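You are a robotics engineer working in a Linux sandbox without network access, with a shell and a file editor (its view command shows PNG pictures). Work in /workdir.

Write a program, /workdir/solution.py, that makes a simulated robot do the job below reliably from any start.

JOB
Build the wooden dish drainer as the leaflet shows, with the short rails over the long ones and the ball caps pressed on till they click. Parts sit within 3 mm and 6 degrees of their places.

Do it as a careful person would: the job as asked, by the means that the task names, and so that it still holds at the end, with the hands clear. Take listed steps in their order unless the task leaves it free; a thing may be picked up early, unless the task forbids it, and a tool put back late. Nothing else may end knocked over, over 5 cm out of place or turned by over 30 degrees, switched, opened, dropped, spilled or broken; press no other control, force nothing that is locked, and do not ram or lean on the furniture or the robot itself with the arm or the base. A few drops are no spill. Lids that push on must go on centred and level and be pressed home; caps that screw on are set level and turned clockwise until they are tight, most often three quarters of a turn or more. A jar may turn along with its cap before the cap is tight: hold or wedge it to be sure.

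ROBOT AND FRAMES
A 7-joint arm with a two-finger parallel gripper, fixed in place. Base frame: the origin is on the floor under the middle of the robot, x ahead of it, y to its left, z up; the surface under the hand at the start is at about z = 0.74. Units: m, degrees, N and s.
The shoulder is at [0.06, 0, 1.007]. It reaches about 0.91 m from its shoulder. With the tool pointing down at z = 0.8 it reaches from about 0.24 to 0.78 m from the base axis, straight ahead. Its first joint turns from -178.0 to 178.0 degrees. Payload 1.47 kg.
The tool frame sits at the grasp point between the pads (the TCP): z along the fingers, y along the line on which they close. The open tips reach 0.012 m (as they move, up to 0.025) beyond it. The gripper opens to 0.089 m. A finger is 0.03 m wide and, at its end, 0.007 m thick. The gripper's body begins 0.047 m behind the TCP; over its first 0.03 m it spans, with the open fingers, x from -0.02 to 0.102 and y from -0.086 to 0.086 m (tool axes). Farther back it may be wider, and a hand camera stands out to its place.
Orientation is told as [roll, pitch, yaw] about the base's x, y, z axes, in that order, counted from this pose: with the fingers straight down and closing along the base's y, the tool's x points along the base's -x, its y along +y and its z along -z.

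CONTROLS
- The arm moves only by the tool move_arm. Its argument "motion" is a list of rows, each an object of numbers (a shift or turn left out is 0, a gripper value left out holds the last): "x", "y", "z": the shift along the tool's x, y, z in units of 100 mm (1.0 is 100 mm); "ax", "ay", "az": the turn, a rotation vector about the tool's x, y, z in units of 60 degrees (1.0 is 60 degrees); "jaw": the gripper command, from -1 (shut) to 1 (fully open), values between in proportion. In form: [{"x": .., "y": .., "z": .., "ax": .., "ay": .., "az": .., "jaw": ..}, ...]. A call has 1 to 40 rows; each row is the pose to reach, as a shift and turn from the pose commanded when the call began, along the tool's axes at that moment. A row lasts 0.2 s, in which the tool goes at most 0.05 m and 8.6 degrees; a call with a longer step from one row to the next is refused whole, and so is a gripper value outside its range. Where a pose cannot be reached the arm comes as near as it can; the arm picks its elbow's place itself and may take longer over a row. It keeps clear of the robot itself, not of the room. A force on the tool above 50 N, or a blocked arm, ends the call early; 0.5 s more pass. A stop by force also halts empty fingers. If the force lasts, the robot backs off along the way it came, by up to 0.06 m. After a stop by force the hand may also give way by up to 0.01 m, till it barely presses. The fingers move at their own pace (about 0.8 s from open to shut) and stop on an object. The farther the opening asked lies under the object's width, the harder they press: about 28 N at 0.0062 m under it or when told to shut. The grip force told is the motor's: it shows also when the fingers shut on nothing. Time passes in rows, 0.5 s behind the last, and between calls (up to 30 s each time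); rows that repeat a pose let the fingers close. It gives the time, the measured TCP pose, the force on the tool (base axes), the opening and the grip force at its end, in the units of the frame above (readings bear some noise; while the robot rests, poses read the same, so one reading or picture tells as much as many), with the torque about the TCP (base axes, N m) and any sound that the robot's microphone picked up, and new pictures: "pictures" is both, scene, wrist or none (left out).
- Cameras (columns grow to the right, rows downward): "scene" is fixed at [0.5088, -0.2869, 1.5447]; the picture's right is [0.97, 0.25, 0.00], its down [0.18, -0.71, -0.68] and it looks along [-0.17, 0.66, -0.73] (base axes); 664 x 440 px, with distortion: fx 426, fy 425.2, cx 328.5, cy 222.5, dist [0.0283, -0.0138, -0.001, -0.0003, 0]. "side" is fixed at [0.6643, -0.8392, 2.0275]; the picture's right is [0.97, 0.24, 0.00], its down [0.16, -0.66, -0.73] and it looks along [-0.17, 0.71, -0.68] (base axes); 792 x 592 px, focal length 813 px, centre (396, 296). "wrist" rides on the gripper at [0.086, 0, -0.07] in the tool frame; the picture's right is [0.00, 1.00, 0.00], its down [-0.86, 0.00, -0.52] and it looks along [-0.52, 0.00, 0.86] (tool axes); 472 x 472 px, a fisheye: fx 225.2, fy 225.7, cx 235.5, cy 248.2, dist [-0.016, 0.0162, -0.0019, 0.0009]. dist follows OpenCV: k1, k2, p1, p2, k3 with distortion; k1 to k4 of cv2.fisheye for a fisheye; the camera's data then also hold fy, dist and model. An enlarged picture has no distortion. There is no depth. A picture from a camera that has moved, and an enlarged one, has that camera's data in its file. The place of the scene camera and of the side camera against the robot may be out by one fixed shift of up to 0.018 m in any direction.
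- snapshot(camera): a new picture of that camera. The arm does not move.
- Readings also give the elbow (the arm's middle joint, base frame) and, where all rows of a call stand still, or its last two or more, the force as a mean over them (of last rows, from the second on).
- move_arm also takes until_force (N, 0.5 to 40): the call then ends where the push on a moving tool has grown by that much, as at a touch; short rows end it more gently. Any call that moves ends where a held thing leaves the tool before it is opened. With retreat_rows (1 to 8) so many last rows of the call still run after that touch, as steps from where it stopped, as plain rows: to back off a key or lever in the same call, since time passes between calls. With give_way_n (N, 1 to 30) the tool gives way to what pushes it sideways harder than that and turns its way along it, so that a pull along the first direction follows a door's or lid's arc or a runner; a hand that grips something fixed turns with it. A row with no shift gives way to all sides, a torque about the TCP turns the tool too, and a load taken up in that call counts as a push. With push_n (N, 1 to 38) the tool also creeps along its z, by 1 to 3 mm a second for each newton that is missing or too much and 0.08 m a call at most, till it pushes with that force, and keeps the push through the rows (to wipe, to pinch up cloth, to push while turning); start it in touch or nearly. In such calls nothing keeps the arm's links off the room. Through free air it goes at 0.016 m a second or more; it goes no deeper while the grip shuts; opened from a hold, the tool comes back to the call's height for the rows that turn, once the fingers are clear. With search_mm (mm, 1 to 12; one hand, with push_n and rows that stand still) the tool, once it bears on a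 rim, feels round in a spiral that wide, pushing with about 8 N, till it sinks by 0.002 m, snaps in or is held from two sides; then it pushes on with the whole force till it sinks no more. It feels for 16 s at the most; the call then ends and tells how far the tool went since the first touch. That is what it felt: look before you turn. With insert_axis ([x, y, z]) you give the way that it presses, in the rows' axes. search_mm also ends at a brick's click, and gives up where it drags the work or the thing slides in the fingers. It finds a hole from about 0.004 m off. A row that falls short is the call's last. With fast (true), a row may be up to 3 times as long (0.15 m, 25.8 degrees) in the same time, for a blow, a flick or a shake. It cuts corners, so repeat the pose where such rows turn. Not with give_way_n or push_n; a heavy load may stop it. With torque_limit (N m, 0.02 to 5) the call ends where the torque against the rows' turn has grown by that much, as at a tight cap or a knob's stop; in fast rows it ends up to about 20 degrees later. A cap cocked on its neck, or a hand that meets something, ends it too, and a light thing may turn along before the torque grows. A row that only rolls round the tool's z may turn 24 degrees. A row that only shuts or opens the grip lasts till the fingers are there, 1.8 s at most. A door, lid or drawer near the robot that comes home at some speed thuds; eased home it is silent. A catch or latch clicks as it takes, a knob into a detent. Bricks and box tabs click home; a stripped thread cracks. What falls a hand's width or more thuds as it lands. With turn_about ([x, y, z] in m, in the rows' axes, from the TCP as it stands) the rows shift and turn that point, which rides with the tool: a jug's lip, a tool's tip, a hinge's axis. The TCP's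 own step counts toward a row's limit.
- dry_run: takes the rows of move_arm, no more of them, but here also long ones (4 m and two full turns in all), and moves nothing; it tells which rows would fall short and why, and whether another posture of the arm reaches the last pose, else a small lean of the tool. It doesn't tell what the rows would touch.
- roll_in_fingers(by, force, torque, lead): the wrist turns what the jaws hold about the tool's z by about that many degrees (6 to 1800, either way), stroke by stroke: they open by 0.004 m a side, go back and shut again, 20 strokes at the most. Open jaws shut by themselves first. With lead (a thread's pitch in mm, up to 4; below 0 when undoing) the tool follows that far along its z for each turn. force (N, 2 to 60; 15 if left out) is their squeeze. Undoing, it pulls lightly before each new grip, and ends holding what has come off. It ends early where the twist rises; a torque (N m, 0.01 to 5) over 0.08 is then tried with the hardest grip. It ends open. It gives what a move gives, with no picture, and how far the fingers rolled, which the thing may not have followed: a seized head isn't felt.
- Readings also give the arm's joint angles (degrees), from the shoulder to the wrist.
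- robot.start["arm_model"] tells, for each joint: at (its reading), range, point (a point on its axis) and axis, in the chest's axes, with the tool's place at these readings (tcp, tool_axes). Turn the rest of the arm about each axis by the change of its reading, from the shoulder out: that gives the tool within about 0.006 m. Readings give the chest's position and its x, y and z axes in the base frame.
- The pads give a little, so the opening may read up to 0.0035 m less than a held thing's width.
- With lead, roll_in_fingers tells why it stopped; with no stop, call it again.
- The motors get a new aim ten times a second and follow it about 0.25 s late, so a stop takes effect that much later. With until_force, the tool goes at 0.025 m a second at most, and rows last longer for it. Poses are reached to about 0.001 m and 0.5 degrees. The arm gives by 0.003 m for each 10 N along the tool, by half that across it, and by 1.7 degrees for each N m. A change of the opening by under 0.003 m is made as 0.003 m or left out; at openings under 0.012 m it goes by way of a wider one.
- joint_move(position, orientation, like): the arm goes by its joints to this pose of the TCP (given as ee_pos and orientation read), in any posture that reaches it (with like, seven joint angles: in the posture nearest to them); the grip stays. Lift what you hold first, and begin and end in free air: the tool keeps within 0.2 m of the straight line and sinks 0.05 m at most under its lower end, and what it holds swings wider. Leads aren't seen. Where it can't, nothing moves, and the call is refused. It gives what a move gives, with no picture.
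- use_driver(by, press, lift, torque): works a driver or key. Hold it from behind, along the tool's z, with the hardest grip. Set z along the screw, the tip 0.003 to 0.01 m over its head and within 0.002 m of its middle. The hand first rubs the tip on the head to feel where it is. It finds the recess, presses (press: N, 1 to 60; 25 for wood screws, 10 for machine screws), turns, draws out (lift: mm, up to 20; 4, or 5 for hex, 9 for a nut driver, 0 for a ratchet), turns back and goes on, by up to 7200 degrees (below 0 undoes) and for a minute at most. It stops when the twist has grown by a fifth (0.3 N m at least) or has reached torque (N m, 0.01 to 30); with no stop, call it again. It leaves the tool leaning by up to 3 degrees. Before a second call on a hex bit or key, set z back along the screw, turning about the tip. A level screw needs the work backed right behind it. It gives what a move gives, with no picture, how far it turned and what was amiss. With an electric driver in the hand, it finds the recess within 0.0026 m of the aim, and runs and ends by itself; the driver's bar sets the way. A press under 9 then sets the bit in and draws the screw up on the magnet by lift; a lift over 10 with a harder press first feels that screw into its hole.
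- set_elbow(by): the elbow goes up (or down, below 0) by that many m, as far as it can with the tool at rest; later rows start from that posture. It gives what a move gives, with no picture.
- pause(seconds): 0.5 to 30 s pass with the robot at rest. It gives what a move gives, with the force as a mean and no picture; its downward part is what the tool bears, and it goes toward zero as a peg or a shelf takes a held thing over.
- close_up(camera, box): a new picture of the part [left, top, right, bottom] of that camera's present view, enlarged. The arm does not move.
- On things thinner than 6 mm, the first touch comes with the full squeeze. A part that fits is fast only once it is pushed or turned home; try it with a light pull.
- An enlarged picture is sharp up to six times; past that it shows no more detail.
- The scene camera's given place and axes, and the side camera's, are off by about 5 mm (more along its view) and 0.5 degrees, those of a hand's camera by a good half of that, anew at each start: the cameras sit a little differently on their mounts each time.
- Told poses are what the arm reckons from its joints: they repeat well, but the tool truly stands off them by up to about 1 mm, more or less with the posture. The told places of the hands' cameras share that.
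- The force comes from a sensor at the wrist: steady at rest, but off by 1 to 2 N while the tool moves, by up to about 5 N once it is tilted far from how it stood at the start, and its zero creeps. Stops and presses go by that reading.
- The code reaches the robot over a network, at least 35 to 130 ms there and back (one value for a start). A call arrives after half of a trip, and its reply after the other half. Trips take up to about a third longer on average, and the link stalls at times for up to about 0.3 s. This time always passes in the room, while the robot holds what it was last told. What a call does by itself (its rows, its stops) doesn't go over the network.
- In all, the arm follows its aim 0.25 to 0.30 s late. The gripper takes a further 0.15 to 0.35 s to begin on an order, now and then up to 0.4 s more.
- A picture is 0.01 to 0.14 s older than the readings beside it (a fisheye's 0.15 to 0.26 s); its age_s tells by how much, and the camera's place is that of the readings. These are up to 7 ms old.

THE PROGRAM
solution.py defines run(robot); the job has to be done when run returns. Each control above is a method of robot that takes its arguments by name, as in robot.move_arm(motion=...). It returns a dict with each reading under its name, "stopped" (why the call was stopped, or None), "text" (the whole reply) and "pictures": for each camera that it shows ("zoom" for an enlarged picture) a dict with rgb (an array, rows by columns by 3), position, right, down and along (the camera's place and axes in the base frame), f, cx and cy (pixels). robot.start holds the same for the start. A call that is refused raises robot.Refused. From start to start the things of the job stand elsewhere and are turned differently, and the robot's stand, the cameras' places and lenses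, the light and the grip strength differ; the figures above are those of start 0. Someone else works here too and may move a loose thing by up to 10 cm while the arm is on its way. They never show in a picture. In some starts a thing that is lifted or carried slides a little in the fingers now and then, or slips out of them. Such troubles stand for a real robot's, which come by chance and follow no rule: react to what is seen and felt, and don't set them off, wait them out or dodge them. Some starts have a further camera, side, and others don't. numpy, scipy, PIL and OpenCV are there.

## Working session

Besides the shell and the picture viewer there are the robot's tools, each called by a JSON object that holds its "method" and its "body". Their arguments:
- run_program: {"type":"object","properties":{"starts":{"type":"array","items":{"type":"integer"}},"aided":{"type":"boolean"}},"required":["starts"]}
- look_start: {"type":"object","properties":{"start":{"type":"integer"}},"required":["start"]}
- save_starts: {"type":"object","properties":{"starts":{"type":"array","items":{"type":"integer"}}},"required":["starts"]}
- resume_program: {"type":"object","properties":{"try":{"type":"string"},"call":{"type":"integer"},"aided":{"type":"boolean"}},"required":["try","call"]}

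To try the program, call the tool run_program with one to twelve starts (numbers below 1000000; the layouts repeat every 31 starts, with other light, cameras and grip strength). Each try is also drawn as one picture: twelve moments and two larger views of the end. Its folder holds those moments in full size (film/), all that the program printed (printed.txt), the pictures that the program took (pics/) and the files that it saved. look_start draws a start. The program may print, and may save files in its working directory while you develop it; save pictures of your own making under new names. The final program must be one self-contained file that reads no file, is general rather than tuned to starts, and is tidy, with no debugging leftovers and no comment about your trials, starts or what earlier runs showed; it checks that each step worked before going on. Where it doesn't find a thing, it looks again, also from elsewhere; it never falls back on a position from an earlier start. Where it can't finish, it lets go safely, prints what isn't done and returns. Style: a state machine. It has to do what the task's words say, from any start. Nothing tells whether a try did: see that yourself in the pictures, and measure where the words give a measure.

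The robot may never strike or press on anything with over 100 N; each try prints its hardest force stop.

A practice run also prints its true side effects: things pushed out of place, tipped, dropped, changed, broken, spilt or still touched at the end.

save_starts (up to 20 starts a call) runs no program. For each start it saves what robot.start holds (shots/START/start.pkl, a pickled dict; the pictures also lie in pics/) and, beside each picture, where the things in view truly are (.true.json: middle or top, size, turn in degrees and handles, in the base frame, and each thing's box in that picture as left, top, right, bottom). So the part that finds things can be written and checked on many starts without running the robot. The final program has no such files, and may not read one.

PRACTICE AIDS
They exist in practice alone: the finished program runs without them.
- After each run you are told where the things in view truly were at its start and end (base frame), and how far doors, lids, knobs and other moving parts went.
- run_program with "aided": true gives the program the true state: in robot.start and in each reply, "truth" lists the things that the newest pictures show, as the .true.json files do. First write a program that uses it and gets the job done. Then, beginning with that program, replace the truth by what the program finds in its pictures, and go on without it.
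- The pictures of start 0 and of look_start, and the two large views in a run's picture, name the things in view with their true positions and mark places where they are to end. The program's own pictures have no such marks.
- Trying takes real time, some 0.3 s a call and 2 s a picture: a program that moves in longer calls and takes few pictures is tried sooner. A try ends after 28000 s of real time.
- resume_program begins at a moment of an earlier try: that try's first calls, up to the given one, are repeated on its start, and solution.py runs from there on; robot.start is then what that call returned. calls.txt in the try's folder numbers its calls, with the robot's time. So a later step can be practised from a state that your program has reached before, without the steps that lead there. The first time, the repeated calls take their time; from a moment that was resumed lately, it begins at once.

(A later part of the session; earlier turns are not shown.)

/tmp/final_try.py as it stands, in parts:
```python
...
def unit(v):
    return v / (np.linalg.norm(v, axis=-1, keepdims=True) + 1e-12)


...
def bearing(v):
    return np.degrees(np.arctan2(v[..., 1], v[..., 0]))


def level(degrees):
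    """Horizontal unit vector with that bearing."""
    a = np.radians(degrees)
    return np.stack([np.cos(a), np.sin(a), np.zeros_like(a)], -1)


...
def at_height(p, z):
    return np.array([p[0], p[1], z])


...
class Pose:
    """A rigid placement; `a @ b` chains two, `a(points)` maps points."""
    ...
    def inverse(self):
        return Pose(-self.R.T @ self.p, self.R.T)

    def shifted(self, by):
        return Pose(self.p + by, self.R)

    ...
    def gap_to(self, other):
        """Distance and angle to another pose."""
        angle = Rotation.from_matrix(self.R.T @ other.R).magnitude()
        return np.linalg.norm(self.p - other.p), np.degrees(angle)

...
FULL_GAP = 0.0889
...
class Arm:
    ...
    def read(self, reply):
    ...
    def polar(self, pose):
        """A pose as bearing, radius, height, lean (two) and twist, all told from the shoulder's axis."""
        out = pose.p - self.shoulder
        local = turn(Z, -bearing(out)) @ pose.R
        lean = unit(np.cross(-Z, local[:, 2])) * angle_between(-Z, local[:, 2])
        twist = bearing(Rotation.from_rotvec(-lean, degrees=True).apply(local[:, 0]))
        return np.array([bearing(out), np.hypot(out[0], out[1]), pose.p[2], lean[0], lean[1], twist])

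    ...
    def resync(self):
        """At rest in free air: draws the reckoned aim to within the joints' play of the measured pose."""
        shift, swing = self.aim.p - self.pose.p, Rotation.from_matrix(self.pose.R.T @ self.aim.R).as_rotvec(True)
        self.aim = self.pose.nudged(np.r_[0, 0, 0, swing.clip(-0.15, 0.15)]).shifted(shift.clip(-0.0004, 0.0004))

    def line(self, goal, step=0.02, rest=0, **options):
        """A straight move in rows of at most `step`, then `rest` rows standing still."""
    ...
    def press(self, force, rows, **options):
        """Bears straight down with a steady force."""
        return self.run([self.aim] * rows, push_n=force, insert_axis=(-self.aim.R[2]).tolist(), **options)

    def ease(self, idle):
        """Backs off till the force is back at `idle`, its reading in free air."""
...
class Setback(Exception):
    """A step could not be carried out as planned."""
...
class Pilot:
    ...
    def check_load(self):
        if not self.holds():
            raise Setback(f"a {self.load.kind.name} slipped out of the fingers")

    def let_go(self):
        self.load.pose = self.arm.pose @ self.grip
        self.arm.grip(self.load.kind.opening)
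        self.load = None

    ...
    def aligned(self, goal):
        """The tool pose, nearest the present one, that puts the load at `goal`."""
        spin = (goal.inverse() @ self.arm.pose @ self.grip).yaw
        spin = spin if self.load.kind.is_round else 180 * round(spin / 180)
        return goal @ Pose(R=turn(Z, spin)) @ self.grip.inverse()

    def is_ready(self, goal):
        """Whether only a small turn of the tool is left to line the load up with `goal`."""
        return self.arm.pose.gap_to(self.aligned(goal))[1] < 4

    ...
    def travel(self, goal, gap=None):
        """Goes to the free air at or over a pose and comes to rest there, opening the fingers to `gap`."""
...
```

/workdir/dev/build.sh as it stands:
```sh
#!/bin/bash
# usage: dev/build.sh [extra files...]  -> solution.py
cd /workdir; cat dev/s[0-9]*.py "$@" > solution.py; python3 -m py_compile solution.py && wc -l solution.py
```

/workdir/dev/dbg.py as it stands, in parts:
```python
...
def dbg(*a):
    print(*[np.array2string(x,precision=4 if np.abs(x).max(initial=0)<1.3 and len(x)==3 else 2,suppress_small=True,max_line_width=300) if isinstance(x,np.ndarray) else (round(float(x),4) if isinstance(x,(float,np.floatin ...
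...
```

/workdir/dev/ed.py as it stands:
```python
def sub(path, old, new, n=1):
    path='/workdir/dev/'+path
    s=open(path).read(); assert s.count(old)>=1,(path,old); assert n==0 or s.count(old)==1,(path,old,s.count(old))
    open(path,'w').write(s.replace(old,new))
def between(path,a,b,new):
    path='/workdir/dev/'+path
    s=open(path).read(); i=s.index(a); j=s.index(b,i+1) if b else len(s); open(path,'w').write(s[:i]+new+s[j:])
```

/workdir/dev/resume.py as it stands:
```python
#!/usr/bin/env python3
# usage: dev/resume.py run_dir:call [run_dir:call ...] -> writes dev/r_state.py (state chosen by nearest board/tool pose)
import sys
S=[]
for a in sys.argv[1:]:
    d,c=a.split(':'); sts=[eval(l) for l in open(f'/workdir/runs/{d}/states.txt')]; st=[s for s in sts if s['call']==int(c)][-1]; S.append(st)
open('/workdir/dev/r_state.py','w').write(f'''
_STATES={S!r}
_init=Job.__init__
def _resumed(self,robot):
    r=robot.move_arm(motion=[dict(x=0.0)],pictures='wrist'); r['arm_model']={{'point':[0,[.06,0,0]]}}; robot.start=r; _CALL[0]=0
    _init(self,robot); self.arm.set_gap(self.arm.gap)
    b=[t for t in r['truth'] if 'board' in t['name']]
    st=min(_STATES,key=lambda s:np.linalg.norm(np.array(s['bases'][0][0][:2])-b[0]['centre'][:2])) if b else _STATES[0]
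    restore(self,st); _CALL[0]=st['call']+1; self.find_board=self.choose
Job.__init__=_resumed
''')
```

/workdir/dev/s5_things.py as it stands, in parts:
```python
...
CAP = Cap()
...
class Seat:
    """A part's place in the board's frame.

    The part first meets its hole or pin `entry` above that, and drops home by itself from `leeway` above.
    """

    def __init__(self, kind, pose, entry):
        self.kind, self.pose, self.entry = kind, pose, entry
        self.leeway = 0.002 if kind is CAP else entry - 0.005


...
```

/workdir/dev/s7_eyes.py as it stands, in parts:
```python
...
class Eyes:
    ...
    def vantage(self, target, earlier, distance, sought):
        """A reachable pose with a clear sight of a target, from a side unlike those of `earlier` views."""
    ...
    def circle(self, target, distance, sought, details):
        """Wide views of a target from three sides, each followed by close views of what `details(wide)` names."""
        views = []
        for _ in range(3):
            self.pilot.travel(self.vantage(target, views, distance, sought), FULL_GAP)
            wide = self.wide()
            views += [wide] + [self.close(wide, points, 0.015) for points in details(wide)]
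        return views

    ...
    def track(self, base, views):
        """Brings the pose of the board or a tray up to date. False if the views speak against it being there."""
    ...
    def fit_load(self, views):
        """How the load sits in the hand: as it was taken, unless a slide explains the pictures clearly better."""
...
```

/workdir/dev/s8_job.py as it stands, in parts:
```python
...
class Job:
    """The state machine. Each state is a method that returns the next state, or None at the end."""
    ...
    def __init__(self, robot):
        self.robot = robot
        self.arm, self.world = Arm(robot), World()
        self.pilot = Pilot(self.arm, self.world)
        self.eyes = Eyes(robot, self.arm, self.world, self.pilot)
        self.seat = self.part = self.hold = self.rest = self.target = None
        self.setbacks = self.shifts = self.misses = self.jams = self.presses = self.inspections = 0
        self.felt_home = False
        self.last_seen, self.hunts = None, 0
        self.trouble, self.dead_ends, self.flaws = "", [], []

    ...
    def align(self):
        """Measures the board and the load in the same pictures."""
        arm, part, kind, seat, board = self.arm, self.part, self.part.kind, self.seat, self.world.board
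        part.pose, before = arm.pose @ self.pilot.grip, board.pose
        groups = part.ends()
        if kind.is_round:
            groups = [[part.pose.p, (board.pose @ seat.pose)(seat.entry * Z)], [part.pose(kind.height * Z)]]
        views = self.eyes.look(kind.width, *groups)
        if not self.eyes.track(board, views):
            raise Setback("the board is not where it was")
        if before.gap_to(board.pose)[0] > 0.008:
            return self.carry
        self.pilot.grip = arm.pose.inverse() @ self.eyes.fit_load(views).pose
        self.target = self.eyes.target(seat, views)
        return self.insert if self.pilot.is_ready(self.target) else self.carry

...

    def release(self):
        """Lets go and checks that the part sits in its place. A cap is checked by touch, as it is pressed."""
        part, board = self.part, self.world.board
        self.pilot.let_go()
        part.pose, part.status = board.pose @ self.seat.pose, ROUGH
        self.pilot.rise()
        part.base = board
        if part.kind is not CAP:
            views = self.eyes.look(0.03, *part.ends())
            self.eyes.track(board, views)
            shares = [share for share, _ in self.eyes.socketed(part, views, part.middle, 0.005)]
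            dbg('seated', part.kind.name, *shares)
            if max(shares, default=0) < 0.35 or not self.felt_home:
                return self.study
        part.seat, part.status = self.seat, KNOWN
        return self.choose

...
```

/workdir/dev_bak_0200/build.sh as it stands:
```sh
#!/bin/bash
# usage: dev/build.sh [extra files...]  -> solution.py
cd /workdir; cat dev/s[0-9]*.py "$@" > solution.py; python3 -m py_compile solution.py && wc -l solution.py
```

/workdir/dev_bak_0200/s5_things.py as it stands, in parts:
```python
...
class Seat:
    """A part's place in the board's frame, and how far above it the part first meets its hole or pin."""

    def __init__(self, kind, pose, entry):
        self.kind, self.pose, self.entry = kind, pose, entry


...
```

```bash
cd /workdir && grep -vE "^(ball|   state|over|down|shut|goal|board|== (choose|recover|pick|carry|insert))" runs/027_start99/debug.txt | head -130 | cut -c1-140
```

```text
== press_cap ball cap 619.3 [ 28.1  45.3  24.5  66.4 -27.8  70.4 -97.3]
touch [0.65 0.54 3.9 ] False
SETBACK Setback('a ball cap has caught on its pin') 
== study ball cap 633.1 [35.1 48.1  7.8 57.1 -6.  75.   9.2]
measure 0.4953 [(0.5, 49), (0.5, 38), (0.49, 45), (0.49, 45), (0.49, 45), (0.49, 46), (0.49, 52)] [0.05 0.04 0.06 0.72 0.85 0.  ]
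study ball cap [0.5861 0.4377 0.8374] [ 0.07 -0.18  0.49  3.97 -5.75  0.  ] 159 0.4077
   pic 1 tilt 32.5 
socket 0.1645
== approach ball cap 643.5 [ -0.3  12.9  35.3 122.9  22.2  30.1 -64.4]
shift 3.2033 [39.54  0.68  0.87  0.72 -2.35 17.08] 0.044
approach ball cap [0.587  0.4379 0.8374] [ 0.92  0.21  0.    0.    0.   -0.41] 65 0.4276
   pic 2 tilt 32.5 
== set_down ball cap 667.1 [ 29.8  45.   15.7  65.  -11.   69.1 -11.8]
rest stopped in row 9: the force on the tool changed by as much as was asked; the commanded pose now lies on the row's line, as far along as
== study ball cap 676.5 [ 25.7  48.9   7.9  65.9 -19.4  92.9 -24.1]
measure 0.8361 [(0.84, 48), (0.78, 42), (0.77, 40), (0.76, 52), (0.75, 39), (0.75, 24), (0.74, 22)] [0.05 0.04 0.05 0.38 0.36 0.  ]
study ball cap [0.5702 0.2156 0.7705] [ 0.05 -0.03  0.18 -1.01 -1.54  0.  ] 254 0.635
   pic 3 tilt 46.7 
== approach ball cap 690.0 [16.2 40.2  8.2 73.6 -2.  79.3 16.2]
shift 4.0444 [24.36  0.56  0.8  -6.39  1.97 72.89] 0.044
approach ball cap [0.57   0.2153 0.7705] [-0.23 -0.26  0.    0.    0.    0.  ] 69 0.8023
   pic 4 tilt 46.7 
== set_down ball cap 711.7 [  8.   29.1  21.1 102.9 -20.2  53.7 -57.7]
rest stopped in row 9: the force on the tool changed by as much as was asked; the commanded pose now lies on the row's line, as far along as
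== study ball cap 725.9 [ 48.7  51.8 -21.   67.8 -12.7  90.3 134.3]
measure 0.887 [(0.89, 1), (0.81, 7), (0.78, 9), (0.77, 9), (0.77, 13), (0.76, 9), (0.76, 19)] [0.03 0.03 0.06 0.55 0.52 0.  ]
study ball cap [0.5676 0.2234 0.7661] [ 0.03 -0.03 -0.28 -0.44 -1.83  0.  ] 232 0.6203
   pic 5 tilt 1.4 
== approach ball cap 745.3 [ 18.6  33.5   9.9  86.7 -16.6  67.8 -48. ]
hold 4.874 [23.72  0.55  0.8   1.09 -9.94  6.28] 0.044
approach ball cap [0.5682 0.2234 0.7661] [0.61 0.36 0.   0.   0.   0.  ] 68 0.5484
   pic 6 tilt 0.0 
== align ball cap 767.0 [33.4 33.7  8.4 84.8 -7.5 52.2 11.8]
found board 0.1613 0.1368 [0.4188 0.4418 0.764 ] -45.39
stayed ball cap [0.5709 0.4196 0.865 ] [-1.05  0.18  0.76 -0.08 -0.17 -0.01] 124 0.6561
   pic 7 tilt 0.3 
pin post [0.5871 0.4296 0.748 ] [-0.18 -0.6   0.   -0.17  0.02  0.  ] 73 0.6293
   pic 8 tilt 0.2 TRUE-est [ 0.8  0.3 -0.5] tilt 0 yaw 18.0
in stopped in row 6: the force on [ 0.08 -0.07  7.91] [ 0.11  0.15 -0.38]
PRESS None [1.48 1.23 2.21] [ 0.35 -0.11  5.75]
SETBACK Setback('a ball cap does not go in') 
== align ball cap 786.9 [33.3 33.9  8.4 84.2 -7.5 52.6 11.8]
stayed ball cap [0.5719 0.4203 0.8669] [ 0.12 -0.42 -0.57  0.09 -0.22  0.01] 78 0.4127
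   pic 9 tilt 0.5 
pin post [0.5854 0.429  0.748 ] [-0.11 -0.36  0.   -0.41  0.51  0.  ] 18 0.15
   pic 10 tilt 0.7 TRUE-est [-2.   3.  15.5] tilt 1 yaw 16.0
in stopped in row 4: the force on [ 3.13  1.1  19.89] [ 0.11  0.23 -9.59]
PRESS None [ 5.13  2.   20.09] [-0.31 -0.33 -2.19]
SEARCH None [ 5.13  1.6  18.59] [-0.78  0.05 -1.69]
SETBACK Setback('a ball cap does not go in') 
== align ball cap 820.3 [28.9 33.8 12.6 85.1 -7.1 52.1 -4.2]
found board 0.2443 0.2253 [0.4208 0.4441 0.764 ] -42.7786
stayed ball cap [0.5729 0.4158 0.8665] [ 0.18 -0.   -0.2  -0.02 -0.12 -0.  ] 45 0.2419
   pic 11 tilt 0.5 
SLID ball cap [0.5731 0.4156 0.8709] [ 4.9   0.33 -4.52 -0.02  0.   -0.01] 84 0.4444
   pic 12 tilt 0.4 
pin post [0.5859 0.4299 0.748 ] [-0.63  0.31  0.    0.11 -0.14  0.  ] 31 0.2605
   pic 13 tilt 0.2 TRUE-est [-0.8  2.1 15.5] tilt 1 yaw 15.0
in stopped in row 4: the force on [ 0.62 -0.57 16.2 ] [ -0.55   0.22 -10.29]
PRESS None [ 1.42  0.73 14.8 ] [-1.   -0.47 -3.11]
SEARCH None [ 1.62  0.63 14.3 ] [-2.13 -0.1  -1.89]
SETBACK Setback('a ball cap does not go in') 
== set_down ball cap 858.7 [29.7 38.3 12.3 81.  -7.9 51.2 -3.9]
rest stopped in row 9: the force on the tool changed by as much as was asked; the commanded pose now lies on the row's line, as far along as
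== study ball cap 867.6 [26.9 42.   3.9 80.7 -6.1 47.7 13.2]
found board 0.0806 0.0913 [0.4659 0.3878 0.764 ] -49.7459
measure 0.7732 [(0.77, 31), (0.74, 29), (0.73, 25), (0.69, 29), (0.69, 81), (0.69, 39), (0.68, 39)] [0.05 0.04 0.06 0.47 0.61 0.  ]
study ball cap [0.6586 0.3378 0.7717] [ 0.05 -0.03 -0.08 -0.12 -0.82  0.  ] 164 0.4339
   pic 14 tilt 29.8 
== approach ball cap 881.2 [-22.1  29.6  45.3 126.   24.5  13.3 -77.4]
shift 1.431 [ 28.91   0.68   0.8   12.2  -16.15  15.29] 0.044
approach ball cap [0.6586 0.338  0.7717] [ 0.    0.19  0.    0.    0.   -0.98] 71 0.5
   pic 15 tilt 29.8 
== set_down ball cap 903.6 [ 14.7  39.9  14.4  90.1   6.5  35.7 -23.3]
rest stopped in row 9: the force on the tool changed by as much as was asked; the commanded pose now lies on the row's line, as far along as
== study ball cap 912.4 [23.9 44.9  2.1 71.6 -0.5 73.3  5.5]
measure 0.8956 [(0.9, 2), (0.82, 7), (0.81, 8), (0.8, 8), (0.8, 7), (0.75, 10), (0.75, 11)] [0.03 0.03 0.06 0.48 0.53 0.  ]
study ball cap [0.6118 0.2655 0.7658] [-0.05 -0.07 -0.19 -0.02 -1.4   0.  ] 224 0.5833
   pic 16 tilt 0.5 
== approach ball cap 930.1 [29.8 28.8 -8.8 97.7 21.1 50.8 98.8]
hold 4.5675 [25.69  0.61  0.8   0.75 -9.97  4.31] 0.044
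approach ball cap [0.6114 0.2652 0.7658] [-0.35 -0.2   0.    0.    0.    0.  ] 68 0.5484
   pic 17 tilt 0.0 
== align ball cap 952.7 [32.9 33.5  9.  85.4 -8.2 51.7 12.2]
found board 0.1862 0.2508 [0.4208 0.4452 0.764 ] -42.8374
stayed ball cap [0.5713 0.4196 0.8647] [-0.63 -0.05  0.68 -0.06 -0.11 -0.01] 139 0.7202
   pic 18 tilt 0.1 
pin post [0.5862 0.4301 0.748 ] [-0.47 -0.33  0.   -0.43  0.39  0.  ] 22 0.1897
   pic 19 tilt 0.6 TRUE-est [-0.6  1.9 15.5] tilt 2 yaw 11.0
in stopped in row 4: the force on [ 0.32 -0.01  6.82] [ 0.07 -0.09 -0.39]
PRESS None [ 1.42  1.09 -0.88] [-0.46 -0.8   5.04]
== release ball cap 967.0 [33.4 39.6  8.5 81.3 -8.9 49.7 12.4]
== press_cap ball cap 970.7 [33.3 37.3  8.8 78.8 -8.4 54.5 11.9]
touch [ 0.6774 -0.3885 -1.2044] False
   !! call 529 move_arm None snap
CLICK True [ 3.18  2.21 -2.5 ] [-1.49 -1.51 17.12]
== study ball cap 988.1 [34.3 48.3  9.  57.6 -6.8 74.5  9.9]
measure 0.8762 [(0.88, 2), (0.81, 9), (0.79, 11), (0.77, 10), (0.77, 7), (0.76, 23), (0.76, 18)] [0.03 0.03 0.05 0.48 0.47 0.  ]
study ball cap [0.6603 0.0115 0.739 ] [ 0.06  0.08 -0.    0.76 -0.74  0.  ] 250 0.6158
   pic 20 tilt 1.5 
== approach ball cap 1003.5 [ 36.4  48.1 -23.2  73.2  -3.6  76.8 127.2]
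hold 5.4247 [  1.09   0.6    0.77   0.    -0.   -46.09] 0.044
approach ball cap [0.6602 0.0114 0.739 ] [-0.13  0.19  0.    0.    0.    0.  ] 84 0.6269
   pic 21 tilt 0.0 
== align ball cap 1028.5 [ 41.9   7.5  26.1 121.3  -4.5  51.9   8.6]
stayed ball cap [0.2459 0.4433 0.8655] [-0.21 -0.26  0.18  0.14 -0.25 -0.  ] 135 0.6818
   pic 22 tilt 0.2 
pin post [0.2552 0.4606 0.748 ] [ 0.01 -0.03  0.    0.66  0.2   0.  ] 57 0.6786
   pic 23 tilt 0.7 TRUE-est [ 0.1 -1.1 -0.5] tilt 0 yaw 15.0
in stopped in row 8: the force on [ 0.0587 -0.0726  0.2722] [-0.22  0.12  1.15]
== release ball cap 1035.7 [ 43.   14.   25.2 119.8  -8.9  47.   11.6]
== press_cap ball cap 1039.2 [ 42.2  10.6  26.1 117.   -6.1  53.2   9.5]
touch [-0.1878 -0.361  -0.9044] False
   !! call 564 move_arm None snap
CLICK True [ 1.31  2.54 -2.3 ] [-1.83 -4.54 18.55]
== study ball cap 1055.7 [ 41.9  10.8  26.3 116.6  -5.7  53.8   8.7]
measure 0.8553 [(0.86, 1), (0.8, 8), (0.79, 7), (0.77, 13), (0.77, 11), (0.76, 24), (0.75, 15)] [0.03 0.04 0.06 0.51 0.53 0.  ]
study ball cap [0.7243 0.0338 0.7394] [ 0.01  0.1  -0.11  1.34 -0.58  0.  ] 214 0.5323
   pic 24 tilt 1.4 
== approach ball cap 1071.5 [  -7.2   43.7   17.6   81.1  -26.6   52.4 -110.6]
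hold 2.6785 [  2.91   0.67   0.77   0.    -0.   -17.91] 0.044
approach ball cap [0.7251 0.033  0.7394] [ 0.63 -0.56  0.    0.    0.    0.  ] 64 0.4848
   pic 25 tilt 0.0 
== align ball cap 1096.3 [ 24.9   4.3  11.3 124.2  -1.2  52.1   4.8]
stayed ball cap [0.4345 0.2722 0.8657] [-0.86  0.12  0.77 -0.1  -0.29  0.  ] 148 0.7363
   pic 26 tilt 0.7 
pin post [0.4501 0.2808 0.748 ] [-0.16 -0.12  0.    0.35 -0.07  0.  ] 65 0.6842
   pic 27 tilt 0.4 TRUE-est [-0.8 -0.6 -0.5] tilt 0 yaw -76.0
in stopped in row 5: the force on [0.79 1.08 8.9 ] [-0.18 -0.32  0.12]
PRESS None [1.89 1.88 0.3 ] [-0.2  -0.48  5.05]
```

```bash
cd /workdir && python3 -c "
import cv2,numpy as np
d='runs/027_start99/'
ims=[cv2.imread(d+f'f{n:03d}.jpg') for n in (1,9,13)]
print([i.shape for i in ims])
W=1416
cv2.imwrite('/tmp/m.jpg',np.vstack([np.pad(i,((0,0),(0,W-i.shape[1]),(0,0))) for i in ims]))
"
```

```text
[(472, 1416, 3), (472, 1416, 3), (472, 1416, 3)]
```

View /tmp/m.jpg

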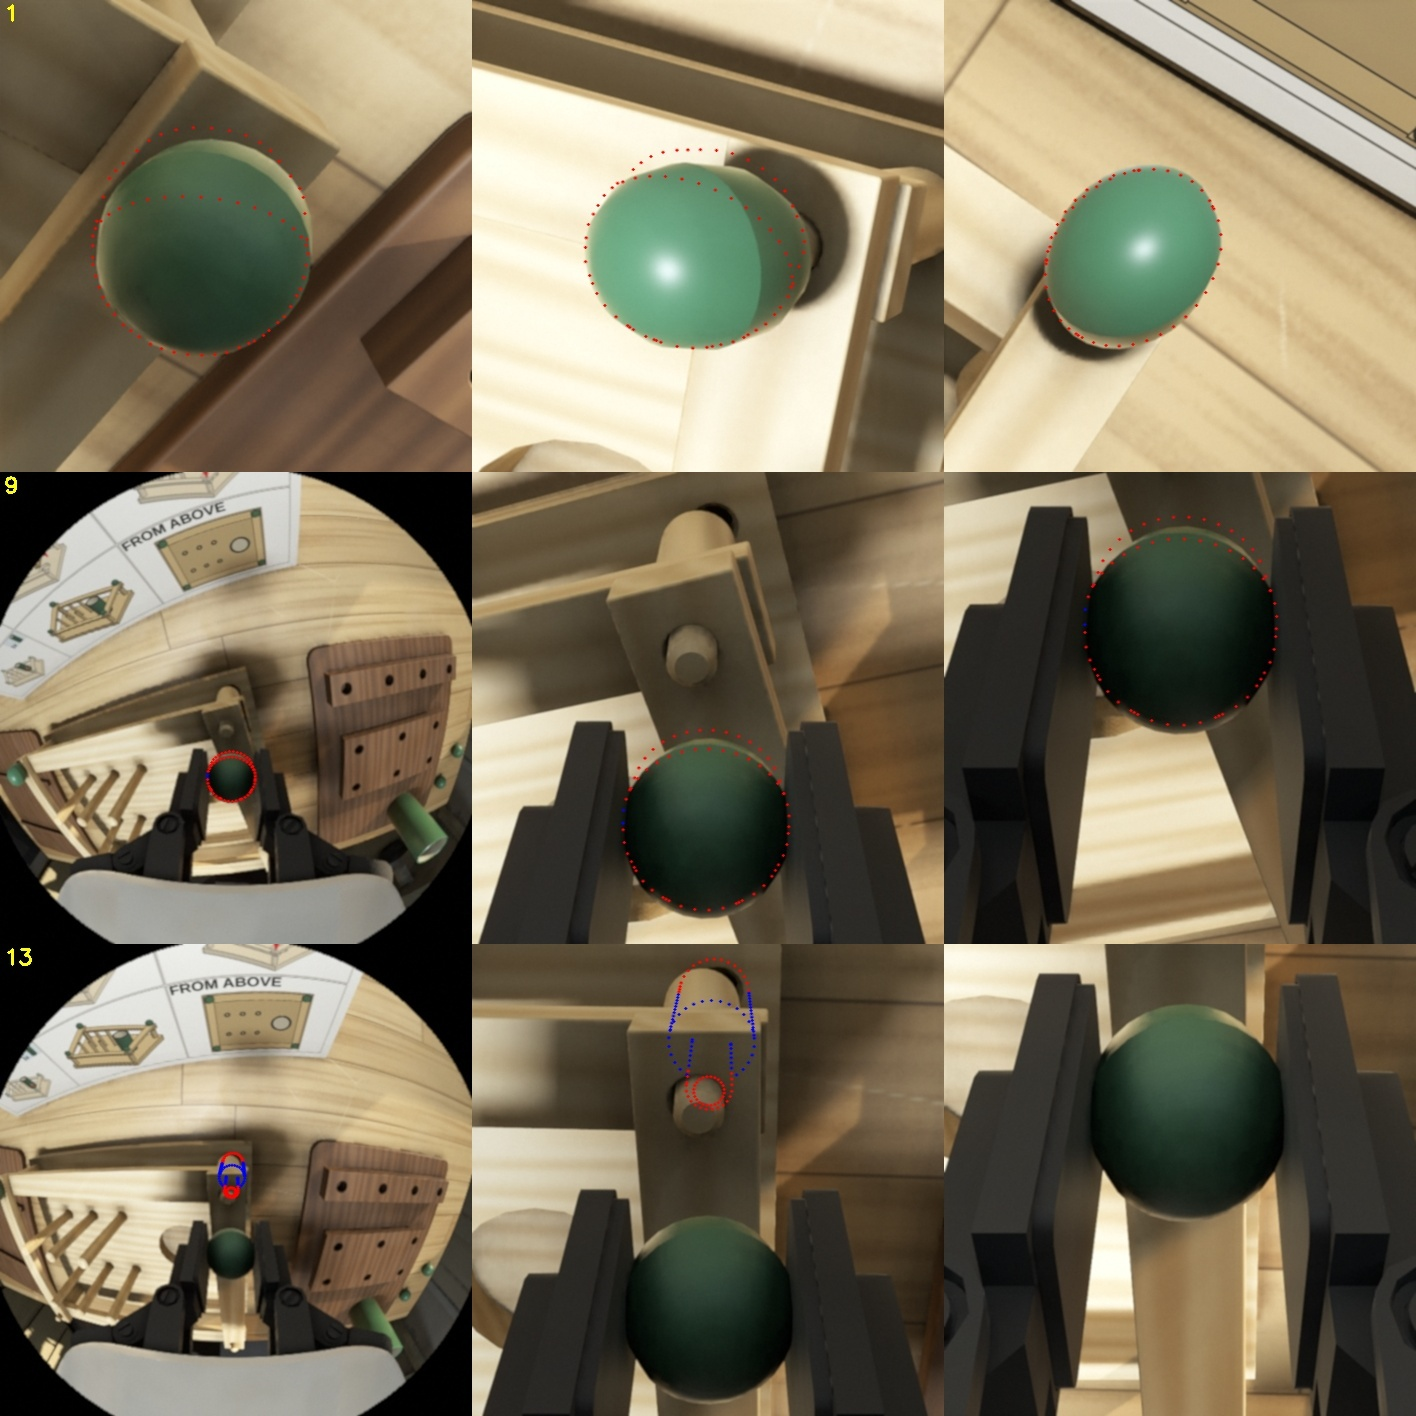

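```bash
cd /workdir
for d in 025_start99 025_start100 025_start102 025_start104; do echo $d $(grep -E "seated 1[4567]" runs/$d/debug.txt | awk '{print $4":"$6}'); done
cat > dev/e12.py <<'E'

# ---- development only: map of the cap's stop height over lateral offsets
_restore=restore
def restore(self,st):
    _restore(self,st)
    for p in self.world.parts: p.is_pressed=True if p.seat else False
_insert=Job.insert
def _probe(self):
    arm,seat=self.arm,self.seat
    if seat.kind is not CAP: return None
    goal=self.pilot.aligned(self.target); out=unit((goal.p-arm.shoulder)*[1,1,0]); tan=np.cross(Z,out)
    arm.line(Pose(at_height(goal.p, arm.aim.p[2] - 0.002), goal.R), 0.005)
    dbg('PROBE',arm.polar(goal))
    for a,b in [(0,0)]+[(s*d,0) for d in (.8,1.6,2.4) for s in (1,-1)]+[(0,0)]+[(0,s*d) for d in (.8,1.6,2.4) for s in (1,-1)]+[(0,0)]:
        g=goal.shifted((a*out+b*tan)/1000)
        arm.line(g.shifted(.014*Z),.004,rest=2); arm.resync(); e=(arm.pose.p-goal.p)*1000; idle=arm.force
        st=arm.line(g.shifted(.003*Z),.002,until_force=2); f=(arm.pose.p-goal.p)*1000
        dbg('  probe',a,b,'from %.1f %.1f'%(e@out,e@tan),'at %.1f %.1f h %.1f'%(f@out,f@tan,f[2]),bool(st),arm.force-idle)
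        arm.line(Pose(at_height(arm.aim.p,goal.p[2]+.014),goal.R),.004)
    arm.line(goal.shifted(.02*Z),.004,rest=2); arm.resync()
    self._n=getattr(self,'_n',0)+1
    r=_insert(self)
    return r
_probe.__name__='insert'; Job.insert=_probe
E
python3 dev/resume.py 025_start99:331; dev/build.sh dev/dbg.py dev/r_state.py dev/e12.py
```

```text
025_start99 292:14 301:14 321:15 331:15 341:15 361:16 372:16 383:16 394:16 403:16 419:17 428:17 438:17
025_start100 294:14 303:14 320:15 330:15 339:15 360:16 370:16 379:16 398:17 407:17 423:17
025_start102 300:14 309:14 325:15 335:15 344:15 364:16 374:16 384:16 403:17 412:17 421:17
025_start104 282:14 291:14 311:14 327:15 337:15 346:15 367:15 387:16 397:16 408:16 424:17 433:17 442:17
2233 solution.py
```

{"method": "resume_program", "body": {"try": "025_start99", "call": 331, "aided": true}}

```text
start 99: the program ran to its end; ended at 997 s after 269 calls; force stops 0; side effects: drainer pot is still touched; picture: runs/028_start99/film.png
truly, at the start (base frame, m): drilled drainer board middle [0.421, 0.444, 0.752], turned -43.0 degrees; plate peg middle [0.569, 0.223, 0.807], turned -45.0 degrees; plate peg middle [0.619, 0.173, 0.807], turned -45.0 degrees; plate peg middle [0.668, 0.124, 0.807], turned -45.0 degrees; plate peg middle [0.612, 0.265, 0.807], turned -45.0 degrees; plate peg middle [0.661, 0.216, 0.807], turned -45.0 degrees; plate peg middle [0.711, 0.166, 0.807], turned -45.0 degrees; corner post middle [0.656, 0.334, 0.8], turned -45.0 degrees; corner post middle [0.697, 0.293, 0.8], turned -45.0 degrees; corner post middle [0.738, 0.252, 0.8], turned -45.0 degrees; corner post middle [0.779, 0.211, 0.8], turned -45.0 degrees; long rail middle [0.122, 0.734, 0.767], turned 36.0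 degrees; short rail middle [0.155, 0.689, 0.767], turned 36.0 degrees; long rail middle [0.188, 0.644, 0.767], turned 36.0 degrees; short rail middle [0.221, 0.598, 0.767], turned 36.0 degrees; cutlery pot middle [0.578, 0.08, 0.807], turned -171.0 degrees
truly, at the end (base frame, m): drilled drainer board middle [0.421, 0.445, 0.752], turned -43.0 degrees; plate peg middle [0.416, 0.504, 0.801], turned 32.0 degrees; plate peg middle [0.33, 0.475, 0.801], turned 2.0 degrees; plate peg middle [0.394, 0.415, 0.801], turned 47.0 degrees; plate peg middle [0.384, 0.534, 0.801], turned -13.0 degrees; plate peg middle [0.448, 0.474, 0.801], turned 47.0 degrees; plate peg middle [0.362, 0.445, 0.801], turned 48.0 degrees; corner post middle [0.394, 0.609, 0.794], turned 47.0 degrees; corner post middle [0.588, 0.43, 0.794], turned 18.0 degrees; corner post middle [0.255, 0.46, 0.794], turned 17.0 degrees; corner post middle [0.449, 0.28, 0.794], turned -87.0 degrees; long rail middle [0.352, 0.37, 0.815], turned 137.0 degrees; short rail middle [0.518, 0.354, 0.825], turned 47.0 degrees; long rail middle [0.491, 0.52, 0.815], turned 137.0 degrees; short rail middle [0.325, 0.534, 0.825], turned 47.0 degrees; cutlery pot middle [0.475, 0.396, 0.904], turned 131.0 degrees
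```

```bash
cd /workdir && grep -E "^(PROBE|  probe|in |PRESS|stayed|pin|touch|CLICK|SETB|SLID)" runs/028_start99/debug.txt | cut -c1-130
```

```text
stayed ball cap [0.5806 0.4487 0.8655] [-1.2   0.36  1.33 -0.01 -0.31 -0.02] 138 0.6832
pin post [0.5883 0.4294 0.748 ] [ 0.02  0.38  0.    0.39 -0.3   0.  ] 67 0.5826
PROBE [  38.27    0.68    0.86    9.12   -3.56 -110.71]
  probe 0 0 from 0.2 0.2 at 0.6 0.4 h 8.2 True [-0.04  0.08  0.16]
  probe 0.8 0 from 0.8 0.2 at 1.2 0.1 h 8.6 True [-0.12  0.15  0.82]
  probe -0.8 0 from -0.7 0.5 at -0.4 0.9 h 7.8 True [0.06 0.21 0.42]
  probe 1.6 0 from 1.6 0.1 at 1.8 0.1 h 8.8 True [-0.23 -0.17  0.28]
  probe -1.6 0 from -1.5 0.1 at -1.8 -0.1 h 8.8 True [-0.16  0.01  0.79]
  probe 2.4 0 from 2.0 0.8 at 2.6 0.7 h 8.7 True [-0.14 -0.25  0.48]
  probe -2.4 0 from -2.4 0.8 at -1.9 0.7 h 8.6 True [-0.06  0.09  0.68]
  probe 0 0 from -0.1 -0.2 at -0.0 -0.3 h 8.6 True [-0.45 -0.12  0.81]
  probe 0 0.8 from 0.2 0.4 at 0.7 1.0 h 7.5 True [-0.1   0.14  0.36]
  probe 0 -0.8 from -0.0 -1.1 at 0.6 -1.0 h 8.7 True [-0.12  0.16  0.84]
  probe 0 1.6 from -0.1 0.9 at 0.1 1.2 h 6.7 True [-0.09  0.11 -0.11]
  probe 0 -1.6 from 0.5 -2.4 at -0.2 -2.2 h 8.4 True [ 0.24 -0.14  0.71]
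  probe 0 2.4 from 0.1 2.5 at 0.3 2.7 h 7.0 True [ 0.34 -0.11 -0.19]
  probe 0 -2.4 from -0.2 -2.1 at -0.0 -2.1 h 8.6 True [ 0.05 -0.34  0.33]
  probe 0 0 from 0.4 -0.0 at 0.4 0.4 h 7.5 True [-0.3   0.03 -0.07]
in stopped in row 8: the force on [ 0.0487  0.6474 -0.7844] [-0.08  0.26  0.43]
touch [ 0.11  0.4  -1.3 ] False
CLICK True [ 3.01  2.8  -2.4 ] [-1.57 -0.87 17.59]
stayed ball cap [0.2476 0.4415 0.8662] [-0.5   0.17  0.08 -0.01 -0.28 -0.  ] 137 0.6919
pin post [0.2548 0.46   0.748 ] [-0.04  0.    0.    0.24  0.05  0.  ] 52 0.619
PROBE [67.1   0.5   0.86 -0.13 -0.37 -5.  ]
  probe 0 0 from 0.0 -0.7 at 0.4 -0.8 h 8.9 True [-0.15 -0.39  0.23]
  probe 0.8 0 from 1.0 -0.1 at 1.5 -0.3 h 9.6 True [-0.2  -0.23  0.34]
  probe -0.8 0 from -0.1 -0.2 at -0.1 -0.4 h 2.8 False [-0.17 -0.01  0.36]
  probe 1.6 0 from 1.2 -0.0 at 1.8 -0.2 h 9.6 True [ 0.13 -0.29  0.35]
  probe -1.6 0 from -0.9 -0.7 at -1.6 0.4 h 3.3 False [0.22 0.12 0.16]
  probe 2.4 0 from 2.2 0.2 at 2.9 -0.4 h 10.1 True [-0.01  0.02 -0.02]
  probe -2.4 0 from -2.1 -0.7 at -1.4 -0.5 h 8.9 True [0.13 0.2  0.09]
  probe 0 0 from -0.1 -0.1 at 0.4 -0.1 h 9.1 True [-0.11 -0.11  0.67]
  probe 0 0.8 from 0.3 1.3 at 0.5 1.4 h 9.5 True [ 0.09 -0.38  0.29]
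  probe 0 -0.8 from 0.5 -0.3 at 0.4 -0.3 h 9.3 True [-0.01 -0.24  0.62]
  probe 0 1.6 from -0.6 1.7 at -0.1 1.3 h 9.5 True [ 0.04 -0.12  0.39]
  probe 0 -1.6 from -0.1 -1.5 at 0.3 -1.1 h 9.1 True [-0.25 -0.48  0.29]
  probe 0 2.4 from -0.2 2.5 at 0.4 2.7 h 9.9 True [-0.04 -0.09  0.58]
  probe 0 -2.4 from -0.1 -1.8 at 0.3 -2.5 h 10.1 True [0.12 0.19 0.11]
  probe 0 0 from 0.1 0.3 at 0.3 0.1 h 2.8 False [ 0.24 -0.17  0.31]
in stopped in row 8: the force on [0.5003 0.1447 0.6442] [-0.26 -0.04  1.06]
touch [ 0.4199 -0.1381 -1.2044] False
CLICK True [ 1.62  2.76 -2.5 ] [-1.61 -4.42 18.77]
stayed ball cap [0.434  0.2714 0.8655] [-0.82 -0.06  0.15 -0.09 -0.26 -0.  ] 156 0.7324
pin post [0.4493 0.2804 0.748 ] [-0.31  0.02  0.    0.28 -0.13  0.  ] 56 0.6364
PROBE [35.8   0.48  0.86 -0.23 -0.35 -3.2 ]
  probe 0 0 from 0.5 0.2 at 0.2 0.3 h 9.0 True [-0.28 -0.07  0.05]
  probe 0.8 0 from 0.5 0.1 at 1.2 0.2 h 9.5 True [-0.27 -0.2   0.23]
  probe -0.8 0 from -0.7 0.6 at -0.6 -0.1 h 8.8 True [-0.06  0.2   0.19]
  probe 1.6 0 from 1.4 0.5 at 1.5 0.3 h 9.7 True [-0.09 -0.18  0.13]
  probe -1.6 0 from -1.5 0.1 at -0.7 0.1 h 8.8 True [-0.12  0.09  0.32]
  probe 2.4 0 from 2.7 0.1 at 2.8 0.3 h 10.0 True [0.02 0.02 0.49]
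  probe -2.4 0 from -1.9 -0.0 at -1.3 -0.2 h 8.9 True [0.11 0.25 0.18]
  probe 0 0 from 0.7 0.1 at 0.7 0.1 h 8.9 True [-0.02  0.02  0.1 ]
  probe 0 0.8 from 0.8 0.0 at 0.1 0.8 h 8.6 True [-0.16 -0.14 -0.22]
  probe 0 -0.8 from -0.1 -0.3 at 0.2 -0.2 h 8.5 True [-0.38 -0.02  0.48]
  probe 0 1.6 from -0.4 2.1 at -0.3 1.8 h 9.2 True [0.28 0.02 0.24]
  probe 0 -1.6 from 0.2 -1.5 at 0.1 -1.3 h 9.4 True [-0.04  0.38  0.08]
  probe 0 2.4 from 0.6 2.7 at 0.6 2.6 h 10.0 True [-0.2   0.03  0.44]
  probe 0 -2.4 from 0.4 -2.3 at 0.3 -2.6 h 10.4 True [-0.04  0.25  0.41]
  probe 0 0 from 0.4 -0.2 at 0.5 -0.0 h 8.6 True [-0.21  0.04  0.18]
in stopped in row 8: the force on [0.4217 0.6638 0.8769] [ 0.26 -0.3   0.84]
touch [ 0.247   0.7104 -1.1044] True
CLICK True [ 3.95  3.11 -1.5 ] [-1.62 -0.98 18.59]
stayed cutlery pot [0.4748 0.3958 0.8499] [ 0.57  0.2  -0.14 -0.09 -0.24 -0.  ] 228 0.48
```

```bash
cd /workdir && python3 - <<'E'
import glob,re,collections
import numpy as np
S=collections.defaultdict(list); N=collections.Counter()
for f in sorted(glob.glob('runs/01[78]_*/debug.txt')+glob.glob('runs/02[45]*/debug.txt')):
    st=None
    for l in open(f):
        if l.startswith('=='): st=' '.join(l.split()[1:3])
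        if l.startswith('board ['): 
            v=re.sub(r'[\[\]]',' ',l).split(); S[st].append((float(v[-1]),int(v[-2]),np.hypot(float(v[1]),float(v[2])),abs(float(v[4]))))
        if 'not where' in l: N[st+l[7:60].strip()]+=1
for k,v in sorted(S.items()):
    v=np.array(v); print(k,len(v),'share',np.sort(v[:,0])[:4].round(2),np.median(v[:,0]).round(2),'shift',np.sort(v[:,2])[-4:].round(1),np.median(v[:,2]).round(2),'yaw',v[:,3].max().round(2))
print(N)
E
```

```text
align ball 83 share [0.37 0.37 0.38 0.38] 0.58 shift [1.9 2.1 2.2 2.3] 0.89 yaw 0.39
align cutlery 19 share [0.5  0.54 0.55 0.57] 0.64 shift [1.3 1.4 1.4 1.6] 0.82 yaw 0.41
align long 46 share [0.54 0.61 0.62 0.64] 0.8 shift [1.3 1.4 1.7 2. ] 0.67 yaw 0.3
align peg 146 share [0.52 0.53 0.53 0.53] 0.71 shift [0.9 1.1 1.5 1.7] 0.31 yaw 0.47
align post 89 share [0.49 0.5  0.51 0.54] 0.76 shift [1.3 1.3 1.4 1.8] 0.54 yaw 0.42
align short 40 share [0.54 0.55 0.55 0.56] 0.68 shift [1.  1.1 1.2 1.7] 0.52 yaw 0.24
hunt ball 17 share [0.52 0.53 0.54 0.56] 0.61 shift [1.3 1.4 1.4 2.1] 0.82 yaw 0.21
hunt long 34 share [0.53 0.53 0.53 0.56] 0.67 shift [1.2 1.3 1.5 1.5] 0.47 yaw 0.27
hunt peg 14 share [0.62 0.64 0.7  0.73] 0.79 shift [0.5 0.6 0.8 0.8] 0.29 yaw 0.15
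hunt post 5 share [0.67 0.8  0.81 0.85] 0.81 shift [0.2 0.3 1.3 1.5] 0.27 yaw 0.18
hunt short 11 share [0.43 0.51 0.54 0.55] 0.62 shift [0.6 0.6 0.7 1.2] 0.49 yaw 0.18
inspect cutlery 20 share [0.47 0.51 0.52 0.53] 0.58 shift [1.3 1.3 1.4 1.5] 0.84 yaw 0.22
inspect peg 1 share [0.48] 0.48 shift [0.6] 0.6 yaw 0.11
release ball 30 share [0.39 0.43 0.5  0.53] 0.6 shift [0.6 0.7 0.7 0.8] 0.32 yaw 0.18
release cutlery 19 share [0.46 0.46 0.49 0.5 ] 0.58 shift [0.4 0.6 0.6 0.7] 0.34 yaw 0.29
release long 44 share [0.45 0.54 0.57 0.61] 0.73 shift [0.6 0.6 0.7 0.8] 0.25 yaw 0.17
release peg 146 share [0.48 0.54 0.54 0.55] 0.69 shift [0.6 0.8 0.8 0.8] 0.27 yaw 0.48
release post 89 share [0.54 0.61 0.64 0.66] 0.81 shift [0.8 0.8 1.1 1.4] 0.28 yaw 0.31
release short 40 share [0.53 0.56 0.57 0.58] 0.64 shift [0.5 0.6 0.7 0.7] 0.26 yaw 0.22
study ball 65 share [0.31 0.38 0.4  0.41] 0.59 shift [1.7 1.7 1.9 2.8] 0.79 yaw 0.35
study cutlery 13 share [0.21 0.39 0.4  0.41] 0.48 shift [1.5 1.6 1.7 1.7] 0.94 yaw 0.3
study long 35 share [0.49 0.51 0.53 0.59] 0.63 shift [1.  1.  1.3 1.3] 0.49 yaw 0.21
study peg 30 share [0.54 0.57 0.57 0.59] 0.72 shift [0.7 0.7 0.9 1.7] 0.39 yaw 0.18
study post 11 share [0.65 0.66 0.67 0.7 ] 0.8 shift [0.3 0.5 0.5 0.9] 0.29 yaw 0.03
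study short 5 share [0.49 0.6  0.61 0.65] 0.61 shift [0.4 0.5 0.5 0.5] 0.49 yaw 0.17
survey None 24 share [0.52 0.53 0.54 0.54] 0.68 shift [0.1 0.1 0.1 0.3] 0.06 yaw 0.06
Counter({"study longSetback('a long rail is not where it was')": 24, "study ballSetback('a ball cap is not where it was')": 5, "approach ballSetback('a ball cap is not where it was')": 4, "approach longSetback('a long rail is not where it was')": 3, "study shortSetback('a short rail is not where it was')": 3})
```

```bash
cd /workdir && python3 - <<'E'
exec(open('/workdir/dev/ed.py').read())
sub('s5_things.py','''    """A part's place in the board's frame.

    The part first meets its hole or pin `entry` above that, and drops home by itself from `leeway` above.
    """

    def __init__(self, kind, pose, entry):
        self.kind, self.pose, self.entry = kind, pose, entry
        self.leeway = 0.002 if kind is CAP else entry - 0.005
''','''    """A part's place in the board's frame, and how far above it the part first meets its hole or pin."""

    def __init__(self, kind, pose, entry):
        self.kind, self.pose, self.entry = kind, pose, entry
''')
between('s8_job.py','''        if not self.eyes.track(board, views):
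            raise Setback("the board is not where it was")''','''    def release(self):''','''        is_confirmed, self.is_board_checked = self.is_board_checked, False
        if not self.eyes.track(board, views) and not is_confirmed:
            return self.check_board
        if before.gap_to(board.pose)[0] > 0.008:
            return self.carry
        self.pilot.grip = arm.pose.inverse() @ self.eyes.fit_load(views).pose
        target = self.eyes.target(seat, views)
        if not self.pilot.is_ready(target):
            return self.carry
        self.goal = self.pilot.aligned(target)
        arm.line(Pose(at_height(self.goal.p, arm.aim.p[2] - 0.002), self.goal.R), 0.005)
        return self.place_cap if kind is CAP else self.insert

    def check_board(self):
        """Looks for the board from three sides."""
        board = self.world.board
        if not self.eyes.track(board, self.eyes.circle(board.pose.p, 0.27, None, lambda wide: [])):
            raise Setback("the board is not where it was")
        self.is_board_checked = True
        return self.carry

    def lower(self, aside, force):
        """Lowers the load by feel, a little aside from its goal. Returns what the force read in free air."""
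        arm, goal = self.arm, self.goal.shifted(aside)
        arm.line(goal.shifted((self.seat.entry + 0.003) * Z), 0.004, rest=2)
        arm.resync()
        idle = arm.force
        stopped = arm.line(goal.shifted(-0.008 * Z), 0.003, until_force=force)
        dbg('in', (stopped or '')[:30], (arm.pose.p - self.goal.p) * 1000, arm.force - idle)
        return idle

    def height(self):
        """How far the load is above its seat."""
        self.pilot.check_load()
        return self.arm.pose.p[2] - self.goal.p[2]

    def has_entered(self):
        return self.height() < self.seat.entry - 0.006

    def insert(self):
        """Lowers the load. If it catches on the rim, it is pressed lightly and left to find its way."""
        arm = self.arm
        idle = self.lower(np.zeros(3), 5)
        if self.height() > 0.003:
            arm.press(9, 8, give_way_n=1.5)
            dbg('PRESS', arm.reply['stopped'], (arm.pose.p - self.goal.p) * 1000, arm.force - idle)
            arm.ease(idle)
        if self.jams and not self.has_entered():
            arm.press(8, 3, search_mm=4)
            dbg('SEARCH', arm.reply['stopped'], (arm.pose.p - self.goal.p) * 1000, arm.force - idle)
            arm.ease(idle)
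        return self.release

    def place_cap(self):
        """Tries a cap lightly at spots round its pin, as a press on its rim would swivel it in the fingers.

        The spots lie a little inward, since the arm yields outward as it bears on something.
        """
        inward = bearing(self.arm.shoulder - self.goal.p)
        for k in range(12):
            self.lower(0.0005 * level(inward) + 0.0006 * np.sqrt(k) * level(inward + 137.5 * k), 4)
            if self.has_entered():
                break
        return self.release

''')
sub('s8_job.py','''        part, board = self.part, self.world.board
        self.pilot.let_go()
''','''        part, board = self.part, self.world.board
        if not self.has_entered():
            self.jams += 1
            raise Setback(f"a {part.kind.name} does not go in")
        felt_home = abs(self.height()) < 0.0025
        self.pilot.let_go()
''')
sub('s8_job.py','not self.felt_home:','not felt_home:')
sub('s8_job.py','''        """Lets go and checks that the part sits in its place. A cap is checked by touch, as it is pressed."""''','''        """Lets go of a part that has gone in, and checks how it sits. A cap is checked by touch, as it is pressed."""''')
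sub('s8_job.py','self.rest = self.target = None','self.rest = self.goal = None')
sub('s8_job.py','self.felt_home = False','self.is_board_checked = False')
sub('s7_eyes.py','self.pilot.travel(self.vantage(target, views, distance, sought), FULL_GAP)','self.pilot.travel(self.vantage(target, views, distance, sought), None if self.pilot.load else FULL_GAP)')
E
cat > dev/e11.py <<'E'

# ---- development only: resume with all seated caps taken as pressed
_restore=restore
def restore(self,st):
    _restore(self,st)
    for p in self.world.parts: p.is_pressed=bool(p.seat)
E
python3 dev/resume.py 025_start99:292 025_start100:294 025_start102:300 025_start104:282; dev/build.sh dev/dbg.py dev/r_state.py dev/e11.py
```

```text
2243 solution.py
```

{"method": "resume_program", "body": {"try": "025_start99", "call": 292, "aided": true}}

```text
start 99: the program ran to its end; ended at 841 s after 180 calls; force stops 0; side effects: none; picture: runs/029_start99/film.png
truly, at the start (base frame, m): drilled drainer board middle [0.421, 0.444, 0.752], turned -43.0 degrees; plate peg middle [0.569, 0.223, 0.807], turned -45.0 degrees; plate peg middle [0.619, 0.173, 0.807], turned -45.0 degrees; plate peg middle [0.668, 0.124, 0.807], turned -45.0 degrees; plate peg middle [0.612, 0.265, 0.807], turned -45.0 degrees; plate peg middle [0.661, 0.216, 0.807], turned -45.0 degrees; plate peg middle [0.711, 0.166, 0.807], turned -45.0 degrees; corner post middle [0.656, 0.334, 0.8], turned -45.0 degrees; corner post middle [0.697, 0.293, 0.8], turned -45.0 degrees; corner post middle [0.738, 0.252, 0.8], turned -45.0 degrees; corner post middle [0.779, 0.211, 0.8], turned -45.0 degrees; long rail middle [0.122, 0.734, 0.767], turned 36.0 degrees; short rail middle [0.155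, 0.689, 0.767], turned 36.0 degrees; long rail middle [0.188, 0.644, 0.767], turned 36.0 degrees; short rail middle [0.221, 0.598, 0.767], turned 36.0 degrees; cutlery pot middle [0.578, 0.08, 0.807], turned -171.0 degrees
truly, at the end (base frame, m): drilled drainer board middle [0.421, 0.445, 0.752], turned -43.0 degrees; plate peg middle [0.416, 0.504, 0.801], turned 32.0 degrees; plate peg middle [0.33, 0.475, 0.801], turned 2.0 degrees; plate peg middle [0.394, 0.415, 0.801], turned 47.0 degrees; plate peg middle [0.384, 0.534, 0.801], turned -13.0 degrees; plate peg middle [0.448, 0.474, 0.801], turned 47.0 degrees; plate peg middle [0.362, 0.445, 0.801], turned 48.0 degrees; corner post middle [0.394, 0.609, 0.794], turned 48.0 degrees; corner post middle [0.588, 0.43, 0.794], turned 18.0 degrees; corner post middle [0.255, 0.46, 0.794], turned 17.0 degrees; corner post middle [0.449, 0.28, 0.794], turned -87.0 degrees; long rail middle [0.352, 0.37, 0.815], turned 137.0 degrees; short rail middle [0.518, 0.355, 0.825], turned 47.0 degrees; long rail middle [0.491, 0.52, 0.815], turned 137.0 degrees; short rail middle [0.324, 0.534, 0.825], turned 47.0 degrees; cutlery pot middle [0.474, 0.396, 0.801], turned 132.0 degrees
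The dish drainer is built.
```

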